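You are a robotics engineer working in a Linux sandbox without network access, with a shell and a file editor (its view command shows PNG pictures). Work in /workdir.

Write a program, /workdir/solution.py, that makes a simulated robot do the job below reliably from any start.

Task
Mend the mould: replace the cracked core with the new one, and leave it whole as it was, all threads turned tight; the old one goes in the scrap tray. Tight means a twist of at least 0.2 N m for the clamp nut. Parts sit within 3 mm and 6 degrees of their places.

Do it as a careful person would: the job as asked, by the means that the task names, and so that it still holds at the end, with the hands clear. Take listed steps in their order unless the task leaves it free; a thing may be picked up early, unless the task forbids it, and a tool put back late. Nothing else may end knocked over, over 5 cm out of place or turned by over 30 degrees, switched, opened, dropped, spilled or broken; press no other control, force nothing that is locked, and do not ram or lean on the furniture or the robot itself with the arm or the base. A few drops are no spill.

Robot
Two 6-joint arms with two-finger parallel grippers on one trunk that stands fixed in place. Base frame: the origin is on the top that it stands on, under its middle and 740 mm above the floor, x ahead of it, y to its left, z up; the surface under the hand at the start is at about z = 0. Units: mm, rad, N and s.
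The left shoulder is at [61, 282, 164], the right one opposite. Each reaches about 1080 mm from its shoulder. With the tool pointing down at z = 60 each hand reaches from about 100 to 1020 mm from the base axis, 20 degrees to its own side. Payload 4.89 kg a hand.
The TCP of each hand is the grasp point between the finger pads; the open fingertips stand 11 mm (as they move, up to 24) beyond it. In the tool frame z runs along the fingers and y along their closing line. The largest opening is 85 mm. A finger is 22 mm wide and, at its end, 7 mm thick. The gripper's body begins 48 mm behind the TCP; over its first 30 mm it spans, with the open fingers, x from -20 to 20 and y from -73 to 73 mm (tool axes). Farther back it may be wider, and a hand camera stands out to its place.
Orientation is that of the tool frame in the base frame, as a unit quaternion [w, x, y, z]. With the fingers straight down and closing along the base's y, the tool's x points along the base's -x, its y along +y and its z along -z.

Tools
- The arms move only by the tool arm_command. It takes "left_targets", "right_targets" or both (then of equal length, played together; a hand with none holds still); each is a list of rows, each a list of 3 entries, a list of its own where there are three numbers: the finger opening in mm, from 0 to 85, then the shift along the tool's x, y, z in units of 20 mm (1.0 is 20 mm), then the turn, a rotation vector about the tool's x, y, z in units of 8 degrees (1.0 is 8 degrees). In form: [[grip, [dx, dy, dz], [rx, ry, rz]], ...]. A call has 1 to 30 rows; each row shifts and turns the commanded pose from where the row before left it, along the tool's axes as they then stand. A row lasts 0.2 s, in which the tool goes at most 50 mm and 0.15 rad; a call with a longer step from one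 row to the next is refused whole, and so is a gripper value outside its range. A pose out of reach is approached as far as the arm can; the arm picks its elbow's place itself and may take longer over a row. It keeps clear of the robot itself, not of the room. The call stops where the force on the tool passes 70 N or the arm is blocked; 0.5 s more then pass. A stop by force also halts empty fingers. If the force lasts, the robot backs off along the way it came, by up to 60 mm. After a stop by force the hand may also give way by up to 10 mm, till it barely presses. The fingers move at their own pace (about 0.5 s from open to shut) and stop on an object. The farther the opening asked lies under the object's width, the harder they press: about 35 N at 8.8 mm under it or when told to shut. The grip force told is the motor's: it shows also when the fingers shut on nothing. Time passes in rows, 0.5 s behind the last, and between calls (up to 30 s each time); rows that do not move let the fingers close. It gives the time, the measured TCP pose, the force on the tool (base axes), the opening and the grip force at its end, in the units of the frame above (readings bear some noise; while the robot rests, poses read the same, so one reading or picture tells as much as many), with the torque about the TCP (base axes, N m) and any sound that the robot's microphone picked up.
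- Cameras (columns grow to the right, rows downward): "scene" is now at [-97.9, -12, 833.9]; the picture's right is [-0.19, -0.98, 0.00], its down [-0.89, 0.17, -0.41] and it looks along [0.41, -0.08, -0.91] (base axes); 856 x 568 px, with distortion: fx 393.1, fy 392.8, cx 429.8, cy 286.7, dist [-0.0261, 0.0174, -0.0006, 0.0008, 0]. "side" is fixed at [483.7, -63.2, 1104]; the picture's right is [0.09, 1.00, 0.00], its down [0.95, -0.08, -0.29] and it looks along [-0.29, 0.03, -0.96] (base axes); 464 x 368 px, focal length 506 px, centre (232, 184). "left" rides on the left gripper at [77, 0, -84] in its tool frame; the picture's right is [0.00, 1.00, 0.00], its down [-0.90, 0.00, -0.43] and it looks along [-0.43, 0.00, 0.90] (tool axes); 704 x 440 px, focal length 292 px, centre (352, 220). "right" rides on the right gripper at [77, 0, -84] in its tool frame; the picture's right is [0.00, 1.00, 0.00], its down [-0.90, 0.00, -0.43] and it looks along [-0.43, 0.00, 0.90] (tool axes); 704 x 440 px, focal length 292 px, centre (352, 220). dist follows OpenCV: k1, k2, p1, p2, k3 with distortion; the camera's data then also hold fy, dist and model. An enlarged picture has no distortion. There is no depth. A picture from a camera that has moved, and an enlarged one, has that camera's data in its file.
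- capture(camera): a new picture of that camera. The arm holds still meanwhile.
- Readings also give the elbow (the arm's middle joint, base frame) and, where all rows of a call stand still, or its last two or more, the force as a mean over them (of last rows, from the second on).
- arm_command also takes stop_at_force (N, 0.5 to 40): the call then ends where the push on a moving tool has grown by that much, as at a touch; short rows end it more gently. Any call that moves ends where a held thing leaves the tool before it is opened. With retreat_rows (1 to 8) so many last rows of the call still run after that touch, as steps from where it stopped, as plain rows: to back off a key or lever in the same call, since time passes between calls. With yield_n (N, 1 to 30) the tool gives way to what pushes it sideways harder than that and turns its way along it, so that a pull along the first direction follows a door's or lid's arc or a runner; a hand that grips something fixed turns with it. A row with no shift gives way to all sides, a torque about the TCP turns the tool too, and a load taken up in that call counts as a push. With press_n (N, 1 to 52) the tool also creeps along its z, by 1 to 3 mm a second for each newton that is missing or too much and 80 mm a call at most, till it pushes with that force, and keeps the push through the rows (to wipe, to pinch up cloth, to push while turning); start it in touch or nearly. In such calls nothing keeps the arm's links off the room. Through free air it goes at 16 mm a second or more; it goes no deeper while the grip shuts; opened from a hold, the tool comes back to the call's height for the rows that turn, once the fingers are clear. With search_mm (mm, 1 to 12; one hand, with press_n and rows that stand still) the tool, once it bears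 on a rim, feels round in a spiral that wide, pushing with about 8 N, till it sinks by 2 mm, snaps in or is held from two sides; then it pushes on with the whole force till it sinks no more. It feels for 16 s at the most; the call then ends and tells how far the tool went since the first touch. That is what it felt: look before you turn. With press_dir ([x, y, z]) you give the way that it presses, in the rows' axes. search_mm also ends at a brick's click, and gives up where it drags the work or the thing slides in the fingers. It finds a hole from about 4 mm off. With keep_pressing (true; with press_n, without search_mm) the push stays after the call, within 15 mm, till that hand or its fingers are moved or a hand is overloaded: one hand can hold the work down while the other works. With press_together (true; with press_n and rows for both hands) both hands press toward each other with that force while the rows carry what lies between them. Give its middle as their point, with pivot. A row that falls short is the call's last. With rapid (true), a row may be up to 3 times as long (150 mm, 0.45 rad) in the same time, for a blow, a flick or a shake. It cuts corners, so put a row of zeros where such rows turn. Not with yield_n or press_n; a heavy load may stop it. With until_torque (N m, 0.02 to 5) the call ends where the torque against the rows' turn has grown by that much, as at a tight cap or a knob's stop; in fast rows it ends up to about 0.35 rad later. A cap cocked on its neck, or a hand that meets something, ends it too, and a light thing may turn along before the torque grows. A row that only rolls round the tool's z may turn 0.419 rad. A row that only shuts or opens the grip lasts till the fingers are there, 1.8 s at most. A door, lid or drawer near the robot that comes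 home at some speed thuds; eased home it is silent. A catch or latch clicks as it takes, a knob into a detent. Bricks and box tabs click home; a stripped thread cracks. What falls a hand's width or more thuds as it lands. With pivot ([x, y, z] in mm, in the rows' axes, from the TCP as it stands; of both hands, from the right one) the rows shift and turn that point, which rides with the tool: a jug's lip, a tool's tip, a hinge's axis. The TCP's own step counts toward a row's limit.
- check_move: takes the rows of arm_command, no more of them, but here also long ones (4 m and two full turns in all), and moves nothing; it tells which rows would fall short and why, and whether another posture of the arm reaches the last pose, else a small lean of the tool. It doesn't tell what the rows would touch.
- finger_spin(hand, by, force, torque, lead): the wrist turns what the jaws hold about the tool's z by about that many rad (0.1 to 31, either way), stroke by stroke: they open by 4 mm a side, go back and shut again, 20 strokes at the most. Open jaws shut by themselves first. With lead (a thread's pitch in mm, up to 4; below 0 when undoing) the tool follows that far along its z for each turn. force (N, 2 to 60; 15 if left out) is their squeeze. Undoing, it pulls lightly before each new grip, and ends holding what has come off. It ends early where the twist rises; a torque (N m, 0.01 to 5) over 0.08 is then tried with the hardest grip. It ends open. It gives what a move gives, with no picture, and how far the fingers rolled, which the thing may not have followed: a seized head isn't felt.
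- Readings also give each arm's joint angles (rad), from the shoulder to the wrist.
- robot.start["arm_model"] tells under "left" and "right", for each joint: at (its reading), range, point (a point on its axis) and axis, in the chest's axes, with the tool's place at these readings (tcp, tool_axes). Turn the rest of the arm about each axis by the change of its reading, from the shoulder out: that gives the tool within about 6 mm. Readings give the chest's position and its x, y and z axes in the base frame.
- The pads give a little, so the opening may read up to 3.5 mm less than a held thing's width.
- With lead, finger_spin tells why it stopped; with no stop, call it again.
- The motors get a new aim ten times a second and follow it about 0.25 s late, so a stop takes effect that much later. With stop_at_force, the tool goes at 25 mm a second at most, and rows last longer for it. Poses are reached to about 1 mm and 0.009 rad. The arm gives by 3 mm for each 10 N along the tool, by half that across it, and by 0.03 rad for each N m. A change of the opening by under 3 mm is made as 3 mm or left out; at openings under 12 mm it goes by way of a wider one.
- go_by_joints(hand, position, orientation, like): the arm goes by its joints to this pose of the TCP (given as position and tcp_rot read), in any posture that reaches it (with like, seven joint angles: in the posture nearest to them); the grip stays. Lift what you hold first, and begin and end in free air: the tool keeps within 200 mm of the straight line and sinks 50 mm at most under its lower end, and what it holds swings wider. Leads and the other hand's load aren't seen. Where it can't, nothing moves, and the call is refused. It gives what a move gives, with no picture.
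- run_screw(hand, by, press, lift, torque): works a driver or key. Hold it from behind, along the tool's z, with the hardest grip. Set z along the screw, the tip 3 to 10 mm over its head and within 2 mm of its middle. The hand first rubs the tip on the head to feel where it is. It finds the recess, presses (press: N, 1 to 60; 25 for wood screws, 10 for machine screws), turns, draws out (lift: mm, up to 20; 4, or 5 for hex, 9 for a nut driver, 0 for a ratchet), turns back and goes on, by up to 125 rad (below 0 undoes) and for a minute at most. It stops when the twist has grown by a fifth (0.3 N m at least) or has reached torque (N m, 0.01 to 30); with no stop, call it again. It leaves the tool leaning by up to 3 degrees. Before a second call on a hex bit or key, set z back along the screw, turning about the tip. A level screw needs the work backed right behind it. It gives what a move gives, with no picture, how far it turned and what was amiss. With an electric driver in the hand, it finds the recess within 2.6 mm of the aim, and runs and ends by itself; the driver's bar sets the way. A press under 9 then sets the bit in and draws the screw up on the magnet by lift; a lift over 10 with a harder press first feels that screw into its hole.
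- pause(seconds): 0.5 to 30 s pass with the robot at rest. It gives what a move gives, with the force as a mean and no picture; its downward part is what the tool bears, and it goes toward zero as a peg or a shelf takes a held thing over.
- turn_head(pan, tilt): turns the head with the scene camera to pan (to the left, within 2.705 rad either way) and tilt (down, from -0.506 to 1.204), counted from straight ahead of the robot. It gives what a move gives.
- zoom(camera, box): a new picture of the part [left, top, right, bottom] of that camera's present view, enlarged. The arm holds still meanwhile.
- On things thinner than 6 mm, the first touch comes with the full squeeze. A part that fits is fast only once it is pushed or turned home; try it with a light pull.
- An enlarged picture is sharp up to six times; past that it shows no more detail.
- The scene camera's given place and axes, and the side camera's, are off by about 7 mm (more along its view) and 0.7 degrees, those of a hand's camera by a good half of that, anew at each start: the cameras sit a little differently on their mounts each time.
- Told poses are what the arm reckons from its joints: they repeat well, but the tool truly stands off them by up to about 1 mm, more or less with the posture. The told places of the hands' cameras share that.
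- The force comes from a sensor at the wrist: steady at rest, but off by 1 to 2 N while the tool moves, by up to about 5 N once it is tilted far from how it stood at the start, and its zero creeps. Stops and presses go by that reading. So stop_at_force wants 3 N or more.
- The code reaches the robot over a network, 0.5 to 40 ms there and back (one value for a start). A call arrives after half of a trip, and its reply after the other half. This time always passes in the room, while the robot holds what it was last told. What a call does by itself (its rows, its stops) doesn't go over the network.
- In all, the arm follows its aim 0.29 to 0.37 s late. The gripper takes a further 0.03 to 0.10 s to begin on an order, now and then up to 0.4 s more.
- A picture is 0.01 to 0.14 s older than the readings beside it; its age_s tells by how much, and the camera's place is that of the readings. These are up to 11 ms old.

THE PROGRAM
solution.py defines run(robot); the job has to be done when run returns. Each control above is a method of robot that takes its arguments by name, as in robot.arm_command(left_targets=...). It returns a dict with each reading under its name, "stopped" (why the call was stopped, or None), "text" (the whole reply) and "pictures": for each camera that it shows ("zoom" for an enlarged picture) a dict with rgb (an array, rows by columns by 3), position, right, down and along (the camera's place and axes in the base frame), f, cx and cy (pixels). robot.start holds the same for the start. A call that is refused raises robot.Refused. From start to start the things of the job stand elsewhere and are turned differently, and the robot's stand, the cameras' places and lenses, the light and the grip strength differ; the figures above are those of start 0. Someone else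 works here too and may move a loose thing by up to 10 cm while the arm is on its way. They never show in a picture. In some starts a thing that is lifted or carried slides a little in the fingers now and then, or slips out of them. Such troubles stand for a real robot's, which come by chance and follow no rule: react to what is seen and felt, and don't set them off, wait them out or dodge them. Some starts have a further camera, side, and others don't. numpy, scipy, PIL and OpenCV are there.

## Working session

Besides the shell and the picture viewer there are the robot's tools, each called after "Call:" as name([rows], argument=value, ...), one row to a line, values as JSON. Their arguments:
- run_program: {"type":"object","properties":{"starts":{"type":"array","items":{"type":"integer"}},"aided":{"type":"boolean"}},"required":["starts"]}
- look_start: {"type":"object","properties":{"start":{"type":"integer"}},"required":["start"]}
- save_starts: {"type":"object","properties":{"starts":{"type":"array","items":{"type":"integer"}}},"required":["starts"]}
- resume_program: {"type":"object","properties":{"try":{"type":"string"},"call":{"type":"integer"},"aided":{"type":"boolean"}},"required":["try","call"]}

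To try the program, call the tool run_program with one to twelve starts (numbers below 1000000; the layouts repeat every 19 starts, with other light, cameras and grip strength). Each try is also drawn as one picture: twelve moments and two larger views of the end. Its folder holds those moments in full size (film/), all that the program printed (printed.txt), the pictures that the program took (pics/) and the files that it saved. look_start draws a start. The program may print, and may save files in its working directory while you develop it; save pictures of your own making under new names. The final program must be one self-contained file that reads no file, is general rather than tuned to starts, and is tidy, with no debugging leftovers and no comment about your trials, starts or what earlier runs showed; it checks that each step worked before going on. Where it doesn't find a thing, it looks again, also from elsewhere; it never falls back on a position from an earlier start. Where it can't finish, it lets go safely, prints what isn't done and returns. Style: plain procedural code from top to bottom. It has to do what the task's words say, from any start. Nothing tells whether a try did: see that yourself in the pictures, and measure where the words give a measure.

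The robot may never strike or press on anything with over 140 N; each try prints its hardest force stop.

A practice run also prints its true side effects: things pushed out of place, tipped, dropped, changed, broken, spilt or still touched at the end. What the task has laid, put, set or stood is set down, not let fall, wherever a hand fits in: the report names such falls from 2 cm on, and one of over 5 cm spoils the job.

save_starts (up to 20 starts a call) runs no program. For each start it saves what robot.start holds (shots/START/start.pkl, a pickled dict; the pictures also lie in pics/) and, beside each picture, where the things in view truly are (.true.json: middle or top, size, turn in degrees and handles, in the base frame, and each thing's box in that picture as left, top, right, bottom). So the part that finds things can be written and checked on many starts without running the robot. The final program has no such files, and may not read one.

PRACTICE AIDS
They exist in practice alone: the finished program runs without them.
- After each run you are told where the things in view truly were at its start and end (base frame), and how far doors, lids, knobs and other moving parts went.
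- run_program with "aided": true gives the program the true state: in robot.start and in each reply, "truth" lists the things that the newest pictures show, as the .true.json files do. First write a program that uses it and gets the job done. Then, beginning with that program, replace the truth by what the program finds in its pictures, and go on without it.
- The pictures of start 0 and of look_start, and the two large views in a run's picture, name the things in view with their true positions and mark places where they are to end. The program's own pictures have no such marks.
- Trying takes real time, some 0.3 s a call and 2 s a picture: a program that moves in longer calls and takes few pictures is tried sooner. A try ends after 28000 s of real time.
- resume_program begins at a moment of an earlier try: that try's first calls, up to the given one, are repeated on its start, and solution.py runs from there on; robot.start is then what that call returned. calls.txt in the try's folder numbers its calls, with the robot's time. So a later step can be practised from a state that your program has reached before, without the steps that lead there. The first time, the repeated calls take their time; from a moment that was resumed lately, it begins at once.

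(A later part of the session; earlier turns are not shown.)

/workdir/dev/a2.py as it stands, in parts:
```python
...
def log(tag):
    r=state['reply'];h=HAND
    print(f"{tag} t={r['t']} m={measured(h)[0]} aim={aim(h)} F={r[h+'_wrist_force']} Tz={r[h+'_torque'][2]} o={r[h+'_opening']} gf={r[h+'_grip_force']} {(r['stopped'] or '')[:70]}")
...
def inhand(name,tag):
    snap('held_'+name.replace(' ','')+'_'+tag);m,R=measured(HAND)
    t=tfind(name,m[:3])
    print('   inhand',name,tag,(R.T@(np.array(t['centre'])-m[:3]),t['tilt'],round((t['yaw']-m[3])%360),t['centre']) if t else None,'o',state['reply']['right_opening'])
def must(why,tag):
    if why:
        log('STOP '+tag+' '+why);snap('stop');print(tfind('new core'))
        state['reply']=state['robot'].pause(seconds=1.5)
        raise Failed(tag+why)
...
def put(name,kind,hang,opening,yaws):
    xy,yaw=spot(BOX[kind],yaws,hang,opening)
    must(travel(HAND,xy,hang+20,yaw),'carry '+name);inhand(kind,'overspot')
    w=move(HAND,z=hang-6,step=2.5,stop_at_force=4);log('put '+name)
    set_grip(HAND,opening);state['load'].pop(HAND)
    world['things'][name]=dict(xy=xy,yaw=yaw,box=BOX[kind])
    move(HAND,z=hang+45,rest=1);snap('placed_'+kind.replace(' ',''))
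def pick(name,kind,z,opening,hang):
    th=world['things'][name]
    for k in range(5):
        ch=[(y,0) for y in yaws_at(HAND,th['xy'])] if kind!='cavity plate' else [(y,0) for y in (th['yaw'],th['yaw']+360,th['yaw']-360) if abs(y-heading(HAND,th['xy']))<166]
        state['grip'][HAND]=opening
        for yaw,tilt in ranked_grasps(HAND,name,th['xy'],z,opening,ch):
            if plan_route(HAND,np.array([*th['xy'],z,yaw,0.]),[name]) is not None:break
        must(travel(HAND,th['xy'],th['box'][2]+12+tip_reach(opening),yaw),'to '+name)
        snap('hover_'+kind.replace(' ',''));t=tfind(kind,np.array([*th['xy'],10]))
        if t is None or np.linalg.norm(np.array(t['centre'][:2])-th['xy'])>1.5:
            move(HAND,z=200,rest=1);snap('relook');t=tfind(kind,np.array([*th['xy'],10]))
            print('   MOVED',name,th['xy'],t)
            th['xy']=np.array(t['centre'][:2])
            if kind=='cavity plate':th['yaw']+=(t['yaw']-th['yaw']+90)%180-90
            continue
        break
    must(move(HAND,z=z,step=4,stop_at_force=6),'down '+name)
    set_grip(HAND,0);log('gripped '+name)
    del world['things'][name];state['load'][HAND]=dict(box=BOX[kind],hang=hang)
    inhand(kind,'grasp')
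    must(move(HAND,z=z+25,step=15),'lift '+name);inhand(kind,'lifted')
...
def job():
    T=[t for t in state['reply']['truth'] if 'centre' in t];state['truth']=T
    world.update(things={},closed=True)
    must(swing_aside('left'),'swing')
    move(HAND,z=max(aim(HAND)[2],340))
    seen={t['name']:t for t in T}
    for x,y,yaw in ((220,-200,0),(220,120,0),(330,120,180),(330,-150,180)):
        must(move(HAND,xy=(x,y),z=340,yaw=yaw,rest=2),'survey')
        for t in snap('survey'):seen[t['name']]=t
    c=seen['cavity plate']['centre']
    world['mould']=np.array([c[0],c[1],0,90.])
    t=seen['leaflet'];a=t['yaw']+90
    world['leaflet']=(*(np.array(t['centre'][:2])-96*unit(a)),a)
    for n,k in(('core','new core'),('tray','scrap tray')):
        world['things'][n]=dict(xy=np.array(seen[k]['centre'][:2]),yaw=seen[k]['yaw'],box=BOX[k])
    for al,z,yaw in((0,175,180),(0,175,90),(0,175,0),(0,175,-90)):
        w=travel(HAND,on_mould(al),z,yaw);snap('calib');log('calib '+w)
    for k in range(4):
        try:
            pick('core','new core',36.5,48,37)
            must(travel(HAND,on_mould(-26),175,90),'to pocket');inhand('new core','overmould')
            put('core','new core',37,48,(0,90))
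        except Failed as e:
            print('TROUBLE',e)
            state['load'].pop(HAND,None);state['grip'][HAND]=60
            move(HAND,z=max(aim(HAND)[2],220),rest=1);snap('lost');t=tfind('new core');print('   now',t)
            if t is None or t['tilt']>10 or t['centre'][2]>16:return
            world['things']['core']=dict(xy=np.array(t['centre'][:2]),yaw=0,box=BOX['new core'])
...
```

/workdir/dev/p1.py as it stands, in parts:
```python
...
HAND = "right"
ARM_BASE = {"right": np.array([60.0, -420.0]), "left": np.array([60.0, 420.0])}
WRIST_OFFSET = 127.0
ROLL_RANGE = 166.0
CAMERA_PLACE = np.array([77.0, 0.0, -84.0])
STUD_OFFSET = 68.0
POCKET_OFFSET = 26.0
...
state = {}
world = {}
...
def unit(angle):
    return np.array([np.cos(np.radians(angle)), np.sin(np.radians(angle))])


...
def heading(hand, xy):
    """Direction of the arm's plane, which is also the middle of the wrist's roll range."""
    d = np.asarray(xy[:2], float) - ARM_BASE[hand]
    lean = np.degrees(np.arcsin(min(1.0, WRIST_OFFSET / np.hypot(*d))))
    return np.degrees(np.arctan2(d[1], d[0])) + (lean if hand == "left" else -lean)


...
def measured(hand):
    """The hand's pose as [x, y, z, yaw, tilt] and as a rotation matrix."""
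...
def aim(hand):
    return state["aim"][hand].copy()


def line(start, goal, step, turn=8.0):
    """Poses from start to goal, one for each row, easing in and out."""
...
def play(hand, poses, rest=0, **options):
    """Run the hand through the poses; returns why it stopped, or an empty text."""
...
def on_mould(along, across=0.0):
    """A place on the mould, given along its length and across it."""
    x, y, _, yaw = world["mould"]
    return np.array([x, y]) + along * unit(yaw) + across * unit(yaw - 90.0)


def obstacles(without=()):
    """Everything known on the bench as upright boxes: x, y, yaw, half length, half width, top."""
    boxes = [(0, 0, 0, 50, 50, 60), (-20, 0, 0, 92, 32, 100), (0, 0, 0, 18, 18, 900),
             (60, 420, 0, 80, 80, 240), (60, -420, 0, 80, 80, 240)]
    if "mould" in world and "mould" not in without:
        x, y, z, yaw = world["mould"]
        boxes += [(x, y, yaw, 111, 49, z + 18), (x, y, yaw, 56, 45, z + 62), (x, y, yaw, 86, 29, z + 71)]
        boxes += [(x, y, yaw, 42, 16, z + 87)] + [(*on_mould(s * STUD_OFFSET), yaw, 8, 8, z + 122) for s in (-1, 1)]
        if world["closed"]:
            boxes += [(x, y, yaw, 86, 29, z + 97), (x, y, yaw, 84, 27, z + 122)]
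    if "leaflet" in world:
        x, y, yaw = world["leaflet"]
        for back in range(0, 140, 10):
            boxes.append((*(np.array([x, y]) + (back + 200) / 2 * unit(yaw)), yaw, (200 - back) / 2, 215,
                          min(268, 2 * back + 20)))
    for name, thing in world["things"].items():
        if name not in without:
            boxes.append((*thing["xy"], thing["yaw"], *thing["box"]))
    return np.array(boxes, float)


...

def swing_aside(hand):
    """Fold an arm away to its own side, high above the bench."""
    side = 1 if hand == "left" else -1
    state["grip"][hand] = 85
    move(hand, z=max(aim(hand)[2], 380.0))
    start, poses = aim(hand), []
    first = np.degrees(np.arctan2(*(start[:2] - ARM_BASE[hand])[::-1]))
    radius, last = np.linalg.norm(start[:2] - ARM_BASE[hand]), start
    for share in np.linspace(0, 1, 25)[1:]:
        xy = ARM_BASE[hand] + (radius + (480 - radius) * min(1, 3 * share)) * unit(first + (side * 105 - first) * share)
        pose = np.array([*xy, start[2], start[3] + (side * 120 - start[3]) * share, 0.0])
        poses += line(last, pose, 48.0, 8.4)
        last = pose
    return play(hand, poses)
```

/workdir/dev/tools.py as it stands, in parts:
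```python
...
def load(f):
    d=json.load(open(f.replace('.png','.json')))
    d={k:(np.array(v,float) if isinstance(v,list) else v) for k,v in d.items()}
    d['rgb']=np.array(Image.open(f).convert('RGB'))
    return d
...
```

Call:
run_program(starts=[5,8,11,16], aided=true)

```text
start 5: the program ran to its end; ended at 4 s after 4 calls; force stops 0; side effects: mould plate is still touched; mould nut0 is still touched; picture: runs/016_start5/film.png
truly, at the start (base frame, mm): new core middle [89.0, -23.0, 13.0], turned -44.0 degrees; cavity plate middle [175.0, 200.0, 83.0], turned -90.0 degrees; sprue bush middle [175.0, 200.0, 94.0], turned -90.0 degrees; locating ring middle [175.0, 200.0, 104.0], turned -90.0 degrees; guide bush middle [175.0, 268.0, 89.0], turned -90.0 degrees; guide bush middle [175.0, 132.0, 89.0], turned -90.0 degrees; clamp nut middle [175.0, 268.0, 114.0], turned -90.0 degrees; clamp nut middle [175.0, 132.0, 114.0], turned -90.0 degrees; scrap tray top [270.0, -140.0, 4.0], turned -90.0 degrees; leaflet middle [390.0, 317.0, 133.0], turned -82.0 degrees
truly, at the end (base frame, mm): new core middle [89.0, -23.0, 13.0], turned -44.0 degrees; cavity plate middle [175.0, 200.0, 83.0], turned -91.0 degrees; sprue bush middle [175.0, 200.0, 93.0], turned -91.0 degrees; locating ring middle [175.0, 200.0, 103.0], turned -91.0 degrees; guide bush middle [175.0, 268.0, 89.0], turned -91.0 degrees; guide bush middle [175.0, 132.0, 89.0], turned -90.0 degrees; clamp nut middle [175.0, 268.0, 113.0], turned -102.0 degrees; clamp nut middle [175.0, 132.0, 114.0], turned -90.0 degrees; scrap tray top [270.0, -140.0, 4.0], turned -90.0 degrees; leaflet middle [390.0, 317.0, 133.0], turned -82.0 degrees
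STOP swing stopped in row 5 (left hand): the arm was blocked (upper arm on something outside); the commanded pose is now the measured one t=2.4 m=[467.7  80.6 349.2   0.    0. ] aim=[467.7  80.5 349.3   0.    0. ] F=[-0.1, -0.4, 0.4] Tz=0.01 o=85.1 gf=0.0 stopped in row 5 (left hand): the arm was blocked (upper arm on someth
{'name': 'new core', 'centre': [89.0, -23.0, 13.0], 'size': [30.0, 30.0, 26.0], 'yaw': -44.0, 'tilt': 0, 'foot_top_z': [0.0, 26.0]}
FAILED swingstopped in row 5 (left hand): the arm was blocked (upper arm on something outside); the commanded pose is now the measured one
END

start 8: the program ran to its end; ended at 135 s after 100 calls; force stops 0; side effects: none; picture: runs/016_start8/film.png
truly, at the start (base frame, mm): new core middle [94.0, -24.0, 13.0], turned -168.0 degrees; cavity plate middle [275.0, 100.0, 83.0], turned -90.0 degrees; sprue bush middle [275.0, 100.0, 94.0], turned -90.0 degrees; locating ring middle [275.0, 100.0, 104.0], turned -90.0 degrees; guide bush middle [275.0, 168.0, 89.0], turned -90.0 degrees; guide bush middle [275.0, 32.0, 89.0], turned -90.0 degrees; clamp nut middle [275.0, 168.0, 114.0], turned -90.0 degrees; clamp nut middle [275.0, 32.0, 114.0], turned -90.0 degrees; scrap tray top [308.0, -115.0, 4.0], turned 44.0 degrees; leaflet middle [472.0, 210.0, 133.0], turned -88.0 degrees; scrap tray middle [308.0, -115.0, 16.0], turned 44.0 degrees
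truly, at the end (base frame, mm): new core middle [160.0, 100.0, 13.0], turned 15.0 degrees; cavity plate middle [275.0, 100.0, 83.0], turned -90.0 degrees; sprue bush middle [275.0, 100.0, 94.0], turned -90.0 degrees; locating ring middle [275.0, 100.0, 104.0], turned -90.0 degrees; clamp nut middle [275.0, 168.0, 114.0], turned -90.0 degrees; clamp nut middle [275.0, 32.0, 114.0], turned -90.0 degrees; scrap tray top [308.0, -115.0, 4.0], turned 44.0 degrees; scrap tray middle [308.0, -115.0, 16.0], turned 44.0 degrees; leaflet middle [472.0, 210.0, 133.0], turned -88.0 degrees
4.0, -25.0, 37.0]) o 24.1
   inhand new core overmould (array([-0.2,  0.7, 23.1]), 0, 13, [275.0, 74.0, 152.0]) o 24.1
   inhand new core overspot (array([ 0.4,  0.1, 23.2]), 0, 13, [160.0, 100.0, 34.0]) o 24.1
put core t=64.4 m=[160.5 100.   36.3   0.3   0.1] aim=[160.  100.   36.3   0.    0. ] F=[-0.4, 0.1, 0.9] Tz=0.0 o=24.1 gf=47.0 stopped in row 12 (right hand): the force on the tool changed by as mu
gripped core t=72.4 m=[160.7  99.8  36.9   0.1   0.1] aim=[160.  100.   36.5   0.    0. ] F=[-0.3, -0.1, 0.5] Tz=0.0 o=24.1 gf=45.9 
   inhand new core grasp (array([ 0.7,  0.2, 23.9]), 0, 14, [160.0, 100.0, 13.0]) o 24.1
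   inhand new core lifted (array([ 0.5,  0.3, 24.2]), 0, 14, [160.0, 100.0, 38.0]) o 24.1
   inhand new core overmould (array([-0.3,  1. , 23.5]), 0, 13, [274.0, 74.0, 152.0]) o 24.1
   inhand new core overspot (array([ 0.5, -0. , 23.6]), 0, 14, [160.0, 100.0, 34.0]) o 24.1
put core t=87.2 m=[160.7 100.3  36.9   0.1  -0. ] aim=[160.  100.   36.9   0.    0. ] F=[0.2, 0.1, 0.7] Tz=0.01 o=24.1 gf=46.2 stopped in row 12 (right hand): the force on the tool changed by as mu
gripped core t=95.2 m=[160.7 100.1  36.5   0.2  -0. ] aim=[160.  100.   36.5   0.    0. ] F=[-0.3, 0.7, 0.2] Tz=0.0 o=24.1 gf=46.4 
   inhand new core grasp (array([ 0.7, -0.2, 23.5]), 0, 14, [160.0, 100.0, 13.0]) o 24.1
   inhand new core lifted (array([ 0.5,  0.3, 23.2]), 0, 14, [160.0, 100.0, 38.0]) o 24.1
   inhand new core overmould (array([-0.7,  0.3, 23.2]), 1, 14, [275.0, 74.0, 152.0]) o 24.1
   inhand new core overspot (array([ 0.9,  0.2, 23.6]), 0, 14, [159.0, 100.0, 33.0]) o 24.1
put core t=109.9 m=[160.2  99.9  36.3   0.3   0.1] aim=[160.  100.   36.3   0.    0. ] F=[0.0, 0.3, 0.9] Tz=0.0 o=24.1 gf=46.6 stopped in row 12 (right hand): the force on the tool changed by as mu
gripped core t=117.8 m=[160.2 100.3  37.1  -0.2   0.1] aim=[160.  100.   36.5   0.    0. ] F=[-0.4, 0.5, 0.5] Tz=0.01 o=23.5 gf=46.9 
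   inhand new core grasp (array([ 0.2, -0.4, 24.1]), 0, 14, [160.0, 100.0, 13.0]) o 23.5
   inhand new core lifted (array([-0. , -0.1, 23.8]), 0, 14, [160.0, 100.0, 38.0]) o 23.5
   inhand new core overmould (array([-0.2,  1. , 24.2]), 0, 14, [274.0, 74.0, 151.0]) o 23.5
   inhand new core overspot (array([ 0.5,  0.2, 24.3]), 0, 14, [160.0, 100.0, 33.0]) o 23.5
put core t=132.4 m=[160.5 100.   37.1   0.2  -0. ] aim=[160.  100.   37.1   0.    0. ] F=[-0.3, -0.2, 0.5] Tz=0.0 o=23.5 gf=46.9 stopped in row 12 (right hand): the force on the tool changed by as mu
END

start 11: the program ran to its end; ended at 137 s after 100 calls; force stops 0; side effects: none; picture: runs/016_start11/film.png
truly, at the start (base frame, mm): new core middle [429.0, 90.0, 13.0], turned -27.0 degrees; cavity plate middle [325.0, 50.0, 83.0], turned -90.0 degrees; sprue bush middle [325.0, 50.0, 94.0], turned -90.0 degrees; locating ring middle [325.0, 50.0, 104.0], turned -90.0 degrees; guide bush middle [325.0, 118.0, 89.0], turned -90.0 degrees; guide bush middle [325.0, -18.0, 89.0], turned -90.0 degrees; clamp nut middle [325.0, 118.0, 114.0], turned -90.0 degrees; clamp nut middle [325.0, -18.0, 114.0], turned -90.0 degrees; scrap tray top [406.0, -130.0, 4.0], turned -36.0 degrees; leaflet middle [645.0, 42.0, 133.0], turned -85.0 degrees; scrap tray middle [406.0, -130.0, 16.0], turned -36.0 degrees
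truly, at the end (base frame, mm): new core middle [220.0, 40.0, 13.0], turned -170.0 degrees; cavity plate middle [325.0, 50.0, 83.0], turned -90.0 degrees; sprue bush middle [325.0, 50.0, 94.0], turned -90.0 degrees; locating ring middle [325.0, 50.0, 104.0], turned -90.0 degrees; guide bush middle [325.0, 118.0, 89.0], turned -90.0 degrees; guide bush middle [325.0, -18.0, 89.0], turned -90.0 degrees; clamp nut middle [325.0, 118.0, 114.0], turned -90.0 degrees; clamp nut middle [325.0, -18.0, 114.0], turned -90.0 degrees; scrap tray top [406.0, -130.0, 4.0], turned -36.0 degrees; scrap tray middle [406.0, -130.0, 16.0], turned -36.0 degrees; leaflet middle [645.0, 42.0, 133.0], turned -85.0 degrees
0, 90.0, 37.0]) o 24.4
   inhand new core overmould (array([-0.5, -0.6, 24.3]), 0, 183, [325.0, 24.0, 151.0]) o 24.4
   inhand new core overspot (array([-0.6,  0.4, 24.7]), 0, 183, [220.0, 40.0, 33.0]) o 24.4
put core t=64.5 m=[219.7  39.6  37.5   0.2   0.1] aim=[220.   40.   37.5   0.    0. ] F=[0.2, 0.7, 1.5] Tz=0.02 o=24.4 gf=37.9 stopped in row 12 (right hand): the force on the tool changed by as mu
gripped core t=72.3 m=[219.5  39.6  36.6   0.2   0.1] aim=[220.   40.   36.5   0.    0. ] F=[-0.3, 1.2, 1.3] Tz=0.02 o=24.4 gf=37.6 
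   inhand new core grasp (array([-0.5,  0.4, 23.6]), 0, 183, [220.0, 40.0, 13.0]) o 24.4
   inhand new core lifted (array([-0.4,  0.3, 23.6]), 0, 183, [220.0, 40.0, 38.0]) o 24.4
   inhand new core overmould (array([ 0.1, -0.6, 23.9]), 0, 186, [325.0, 24.0, 151.0]) o 24.4
   inhand new core overspot (array([-0.6,  0.1, 24.4]), 0, 186, [220.0, 40.0, 33.0]) o 24.4
put core t=87.4 m=[219.6  39.7  37.3   0.2   0. ] aim=[220.   40.   37.3   0.    0. ] F=[0.0, 0.9, 1.5] Tz=0.0 o=24.4 gf=37.9 stopped in row 12 (right hand): the force on the tool changed by as mu
gripped core t=95.4 m=[219.3  39.6  36.5   0.2   0. ] aim=[220.   40.   36.5   0.    0. ] F=[-0.1, 0.8, 0.1] Tz=-0.01 o=24.4 gf=37.9 
   inhand new core grasp (array([-0.7,  0.4, 23.5]), 0, 186, [220.0, 40.0, 13.0]) o 24.4
   inhand new core lifted (array([-0.7,  0.3, 23.4]), 0, 186, [220.0, 40.0, 38.0]) o 24.4
   inhand new core overmould (array([ 0.1, -0.3, 23.2]), 0, 186, [325.0, 24.0, 152.0]) o 24.4
   inhand new core overspot (array([-0.7, -0.2, 23.8]), 0, 190, [220.0, 39.0, 33.0]) o 24.4
put core t=110.6 m=[219.5  39.9  36.9   0.2   0. ] aim=[220.   40.   36.9   0.    0. ] F=[0.7, 0.8, 1.2] Tz=0.0 o=24.4 gf=37.9 stopped in row 12 (right hand): the force on the tool changed by as mu
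gripped core t=119.0 m=[219.3  39.9  36.5   0.2  -0. ] aim=[220.   40.   36.5   0.    0. ] F=[0.4, 0.7, 1.3] Tz=0.0 o=24.4 gf=37.8 
   inhand new core grasp (array([-0.7,  0.1, 23.5]), 0, 190, [220.0, 40.0, 13.0]) o 24.4
   inhand new core lifted (array([-0.6,  0.3, 23.6]), 0, 190, [220.0, 40.0, 38.0]) o 24.4
   inhand new core overmould (array([-0.4,  0.2, 23.8]), 0, 190, [324.0, 24.0, 151.0]) o 24.0
   inhand new core overspot (array([-0.9,  0.3, 24. ]), 0, 190, [220.0, 40.0, 33.0]) o 24.0
put core t=133.9 m=[219.4  39.7  36.7   0.1  -0.1] aim=[220.   40.   36.7   0.    0. ] F=[0.7, 1.0, 0.6] Tz=-0.01 o=24.0 gf=38.0 stopped in row 12 (right hand): the force on the tool changed by as mu
END

start 16: the program crashed; ended at 41 s after 24 calls; force stops 0; side effects: none; picture: runs/016_start16/film.png
truly, at the start (base frame, mm): new core middle [291.0, 88.0, 13.0], turned 149.0 degrees; cavity plate middle [225.0, 50.0, 83.0], turned -90.0 degrees; sprue bush middle [225.0, 50.0, 94.0], turned -90.0 degrees; locating ring middle [225.0, 50.0, 104.0], turned -90.0 degrees; guide bush middle [225.0, 118.0, 89.0], turned -90.0 degrees; guide bush middle [225.0, -18.0, 89.0], turned -90.0 degrees; clamp nut middle [225.0, 118.0, 114.0], turned -90.0 degrees; clamp nut middle [225.0, -18.0, 114.0], turned -90.0 degrees; scrap tray top [320.0, -290.0, 4.0], turned -90.0 degrees; leaflet middle [487.0, 68.0, 133.0], turned -81.0 degrees; scrap tray middle [320.0, -290.0, 16.0], turned -90.0 degrees
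truly, at the end (base frame, mm): new core middle [291.0, 88.0, 13.0], turned 149.0 degrees; cavity plate middle [225.0, 50.0, 83.0], turned -90.0 degrees; sprue bush middle [225.0, 50.0, 94.0], turned -90.0 degrees; locating ring middle [225.0, 50.0, 104.0], turned -90.0 degrees; guide bush middle [225.0, 118.0, 89.0], turned -90.0 degrees; guide bush middle [225.0, -18.0, 89.0], turned -90.0 degrees; clamp nut middle [225.0, 118.0, 114.0], turned -90.0 degrees; clamp nut middle [225.0, -18.0, 114.0], turned -90.0 degrees; scrap tray top [320.0, -290.0, 4.0], turned -90.0 degrees; leaflet middle [487.0, 68.0, 133.0], turned -81.0 degrees; scrap tray middle [320.0, -290.0, 16.0], turned -90.0 degrees
calib  t=33.8 m=[225.2  50.4 173.9 180.2  -0.2] aim=[225.  50. 175. 180.   0.] F=[-0.4, 0.1, 0.4] Tz=-0.02 o=85.2 gf=0.0 
calib  t=36.3 m=[225.3  50.4 173.9  90.2   0.2] aim=[225.  50. 175.  90.   0.] F=[-0.4, -0.2, 0.1] Tz=-0.01 o=85.2 gf=0.1 
calib  t=38.9 m=[225.4  50.4 173.8   0.3   0.2] aim=[225.  50. 175.   0.   0.] F=[0.0, 0.1, 0.2] Tz=-0.01 o=85.2 gf=0.1 
calib  t=41.4 m=[225.5  50.4 174.1 -89.8  -0.2] aim=[225.  50. 175. -90.   0.] F=[-0.4, 0.2, -0.1] Tz=-0.02 o=85.2 gf=0.0 
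Traceback (most recent call last):
  File "solution.py", line 441, in run
    try:job()
        ~~~^^
  File "solution.py", line 429, in job
    pick('core','new core',36.5,48,37)
    ~~~~^^^^^^^^^^^^^^^^^^^^^^^^^^^^^^
  File "solution.py", line 359, in pick
    must(travel(HAND,th['xy'],th['box'][2]+12+tip_reach(opening),yaw),'to '+name)
                                                                 ^^^
UnboundLocalError: cannot access local variable 'yaw' where it is not associated with a value
```

```bash
cd /workdir/runs; cat 016_start5/calls.txt | cut -c1-200; ls 016_start5/film; python3 - <<'E'
import pickle,numpy as np
np.set_printoptions(precision=2,suppress=True,linewidth=200)
for s in range(19):
    d=pickle.load(open(f'../shots/{s}/start.pkl','rb'))
    print(s,d['left_position'],d['left_joint angles'],d['left_elbow'],d['right_joint angles'],d['right_elbow'])
d=pickle.load(open(f'../shots/5/start.pkl','rb'))
for j in d['arm_model']['left']['joints'] if isinstance(d['arm_model']['left'],dict) and 'joints' in d['arm_model']['left'] else [d['arm_model']['left']]: print(j)
E
```

```text
1 0.9 s arm_command
2 2.4 s arm_command
3 2.4 s capture
4 4.4 s pause
00_0s.png
01_0s.png
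02_0s.png
03_0s.png
04_0s.png
05_0s.png
06_4s.png
07_4s.png
08_4s.png
09_4s.png
10_4s.png
11_4s.png
0 [660.0, 290.3, 306.4] [-0.007, 0.257, 0.0, 1.382, 1.639, 1.571, -0.007] [168.1, 413.9, 575.0] [0.103, 0.061, 0.0, 1.487, 1.548, 1.571, 0.103] [84.9, -410.1, 588.0]
1 [503.0, 533.0, 349.8] [-0.546, -0.129, 0.0, 1.684, 1.555, 1.571, -0.546] [16.9, 385.9, 585.0] [0.429, 0.283, 0.0, 1.299, 1.581, 1.571, 0.428] [165.0, -364.0, 572.2]
2 [466.5, 386.1, 306.7] [-0.251, -0.251, 0.0, 1.89, 1.637, 1.571, -0.255] [-40.1, 386.7, 575.9] [0.401, 0.009, 0.0, 1.494, 1.503, 1.571, 0.4] [60.9, -411.8, 589.0]
3 [428.1, 362.0, 376.7] [-0.213, -0.337, 0.0, 1.772, 1.435, 1.571, -0.213] [-76.2, 383.0, 565.0] [0.599, -0.009, 0.0, 1.485, 1.478, 1.571, 0.599] [53.1, -416.1, 589.2]
4 [532.7, 527.9, 368.1] [-0.504, -0.058, 0.0, 1.573, 1.513, 1.571, -0.503] [40.9, 402.1, 588.0] [0.482, 0.108, 0.0, 1.333, 1.442, 1.571, 0.482] [97.0, -393.0, 587.2]
5 [512.9, 281.6, 349.1] [0.01, -0.089, 0.0, 1.649, 1.56, 1.571, 0.009] [22.0, 412.9, 587.0] [0.679, 0.337, 0.0, 1.168, 1.504, 1.571, 0.679] [164.9, -326.1, 565.2]
6 [474.4, 299.9, 402.8] [-0.035, -0.183, 0.0, 1.592, 1.41, 1.571, -0.033] [-17.2, 410.1, 582.0] [0.227, 0.059, 0.0, 1.548, 1.607, 1.571, 0.227] [83.2, -407.0, 587.8]
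7 [439.2, 424.8, 397.5] [-0.375, -0.312, 0.0, 1.7, 1.388, 1.571, -0.375] [-59.0, 366.1, 568.0] [0.009, -0.073, 0.0, 1.833, 1.761, 1.571, 0.009] [29.1, -412.9, 587.9]
8 [460.5, 320.3, 381.3] [-0.087, -0.236, 0.0, 1.688, 1.454, 1.571, -0.087] [-38.0, 404.1, 576.8] [0.367, 0.213, 0.0, 1.304, 1.517, 1.571, 0.368] [141.0, -380.9, 578.9]
9 [569.2, 222.5, 315.6] [0.122, 0.091, 0.0, 1.557, 1.648, 1.571, 0.122] [97.1, 407.9, 587.1] [0.059, 0.197, 0.0, 1.422, 1.618, 1.571, 0.059] [143.2, -407.9, 580.9]
10 [540.9, 573.4, 376.6] [-0.578, -0.01, 0.0, 1.504, 1.494, 1.571, -0.578] [60.1, 411.9, 588.9] [0.599, 0.257, 0.0, 1.119, 1.375, 1.571, 0.599] [145.0, -352.8, 575.0]
11 [519.7, 211.2, 387.0] [0.157, -0.009, 0.0, 1.477, 1.468, 1.571, 0.157] [56.0, 413.9, 588.9] [0.195, 0.026, 0.0, 1.513, 1.539, 1.571, 0.195] [70.0, -411.1, 589.1]
12 [490.4, 272.1, 400.6] [0.031, -0.126, 0.0, 1.55, 1.426, 1.571, 0.031] [7.0, 415.0, 585.9] [0.318, 0.157, 0.0, 1.461, 1.618, 1.571, 0.318] [121.1, -391.9, 583.9]
13 [560.0, 515.3, 337.1] [-0.456, -0.002, 0.0, 1.599, 1.597, 1.571, -0.454] [62.2, 413.1, 589.0] [0.564, 0.204, 0.0, 1.248, 1.456, 1.571, 0.564] [128.8, -367.8, 579.9]
14 [468.7, 307.9, 347.6] [-0.054, -0.213, 0.0, 1.758, 1.545, 1.571, -0.056] [-30.0, 408.1, 579.0] [0.377, 0.225, 0.0, 1.408, 1.632, 1.573, 0.377] [146.0, -378.9, 578.0]
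15 [416.7, 536.8, 406.2] [-0.681, -0.318, 0.0, 1.681, 1.363, 1.571, -0.679] [-39.1, 330.9, 568.1] [0.717, 0.136, 0.0, 1.422, 1.559, 1.571, 0.717] [99.1, -377.0, 585.1]
16 [455.9, 133.8, 394.3] [0.347, -0.047, 0.0, 1.497, 1.452, 1.569, 0.351] [38.0, 420.1, 589.1] [0.072, -0.005, 0.0, 1.562, 1.557, 1.569, 0.073] [57.0, -412.9, 588.9]
17 [510.5, 233.2, 328.7] [0.115, -0.052, 0.0, 1.669, 1.613, 1.571, 0.117] [37.0, 416.1, 588.0] [0.145, -0.024, 0.0, 1.614, 1.588, 1.567, 0.145] [49.1, -415.1, 589.0]
18 [555.8, 439.1, 304.4] [-0.312, -0.03, 0.0, 1.709, 1.679, 1.571, -0.311] [49.9, 409.9, 589.0] [0.449, 0.307, 0.0, 1.269, 1.576, 1.573, 0.45] [172.1, -358.0, 568.8]
{'at': [0.00977, -0.08831, 0.0, 1.64969, 1.56102, 1.5701, 0.00908], 'range': [[-2.96706, 2.96706], [-1.65806, 1.95477], [0.0, 0.0], [0.03491, 2.86234], [-1.15192, 4.76475], [-2.96706, 2.96706], [-3.05433, 3.05433]], 'point': [[60.0, 420.0, 0.0], [58.6, 282.0, 0.0], [58.6, 282.0, 0.0], [22.4, 413.4, 423.4], [414.4, 409.5, 427.1], [413.1, 282.5, 427.1], [513.1, 281.5, 327.1]], 'axis': [[0.0, 0.0, -1.0], [0.0098, 1.0, 0.0], [0.0, 0.0, 0.0], [0.0098, 1.0, 0.0], [-0.0098, -1.0, 0.0], [1.0, -0.0098, -0.0003], [0.0003, 0.0006, 1.0]], 'slides': [False, False, False, False, False, False, False], 'tcp': [513.1, 281.4, 185.0], 'tool_axes': [[-1.0, 0.0007, 0.0003], [0.0007, 1.0, -0.0006], [-0.0003, -0.0006, -1.0]]}
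```

View /workdir/runs/016_start5/film.png

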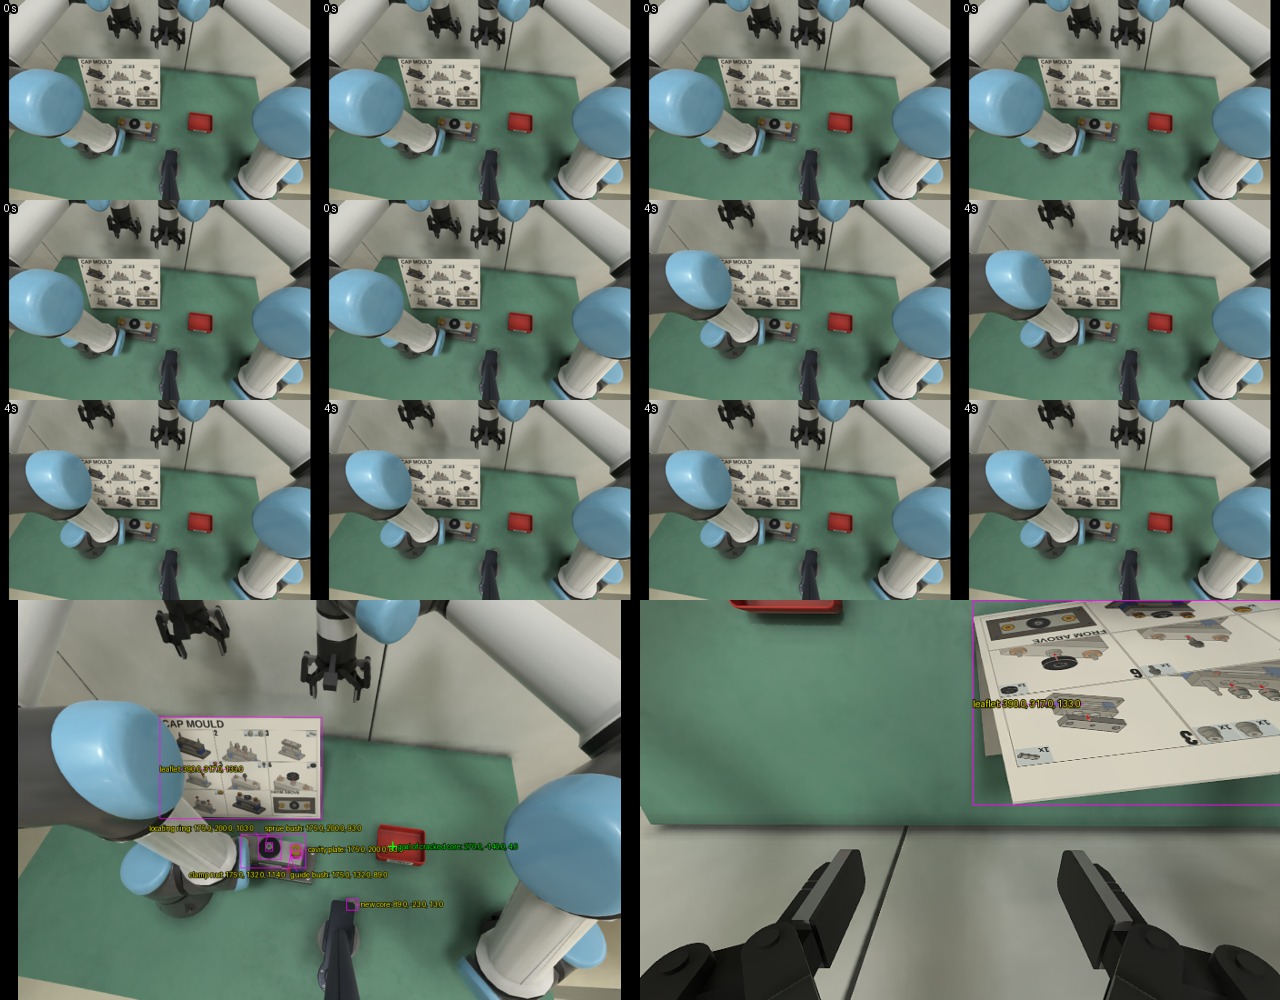

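```bash
cd /workdir/dev; python3 - <<'E'
s=open('p1.py').read()
i=s.index('def swing_aside')
s=s[:i]+'''def fold_left_arm():
    """Draw the left arm up over its own base, with its shoulder turned away from the bench's middle."""
    start = aim("left")
    first = heading("left", start)
    reach = (start[:2] - ARM_BASE["left"]) @ unit(first)
    poses, last = [], start
    for ahead, z, direction in ((reach, start[2] + 70, first), (330.0, 590.0, first), (130.0, 660.0, first),
                                *((130.0, 660.0, a) for a in np.linspace(first, PARKED_HEADING, 9)[1:])):
        xy = ARM_BASE["left"] + ahead * unit(direction) + WRIST_OFFSET * unit(direction - 90.0)
        pose = np.array([*xy, z, start[3] + direction - first, 0.0])
        poses += line(last, pose, 40.0)
        last = pose
    return play("left", poses)
'''
s=s.replace("ROLL_RANGE = 166.0\n","ROLL_RANGE = 166.0\nPARKED_HEADING = -40.0\n")
s=s.replace("""             (60, 420, 0, 80, 80, 240), (60, -420, 0, 80, 80, 240)]""","""             (60, 420, 37, 72, 72, 240), (60, -420, 0, 80, 80, 240),
             (*(ARM_BASE["left"] + 125 * unit(PARKED_HEADING - 90)), PARKED_HEADING, 66, 85, 900)]""")
open('p1.py','w').write(s)
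s=open('a2.py').read()
s=s.replace("must(swing_aside('left'),'swing')","must(fold_left_arm(),'swing');print('left',measured('left')[0],state['reply']['left_joint angles'],state['reply']['left_elbow'])")
s=s.replace("    for k in range(4):\n        try:","    if np.abs(world['things']['core']['xy']-on_mould(0)).max()<75:return\n    for k in range(4):\n        try:")
s=s.replace("""    print('   inhand',name,tag,(R.T@(np.array(t['centre'])-m[:3]),t['tilt'],round((t['yaw']-m[3])%360),t['centre']) if t else None,'o',state['reply']['right_opening'])""","""    print('  ',tag,*((R.T@(np.array(t['centre'])-m[:3]),t['tilt'],round((t['yaw']-m[3])%360)) if t else [None]),'o',state['reply']['right_opening'],end='')""")
s=s.replace(";log('put '+name)",";print(' put z',aim(HAND)[2].round(1),w[:20] if 'force' not in w else '')").replace(";log('gripped '+name)","").replace(";log('calib '+w)",";print(w,end='')")
open('a2.py','w').write(s)
E
cat p1.py a2.py > ../solution.py
```

```text
(no output)
```

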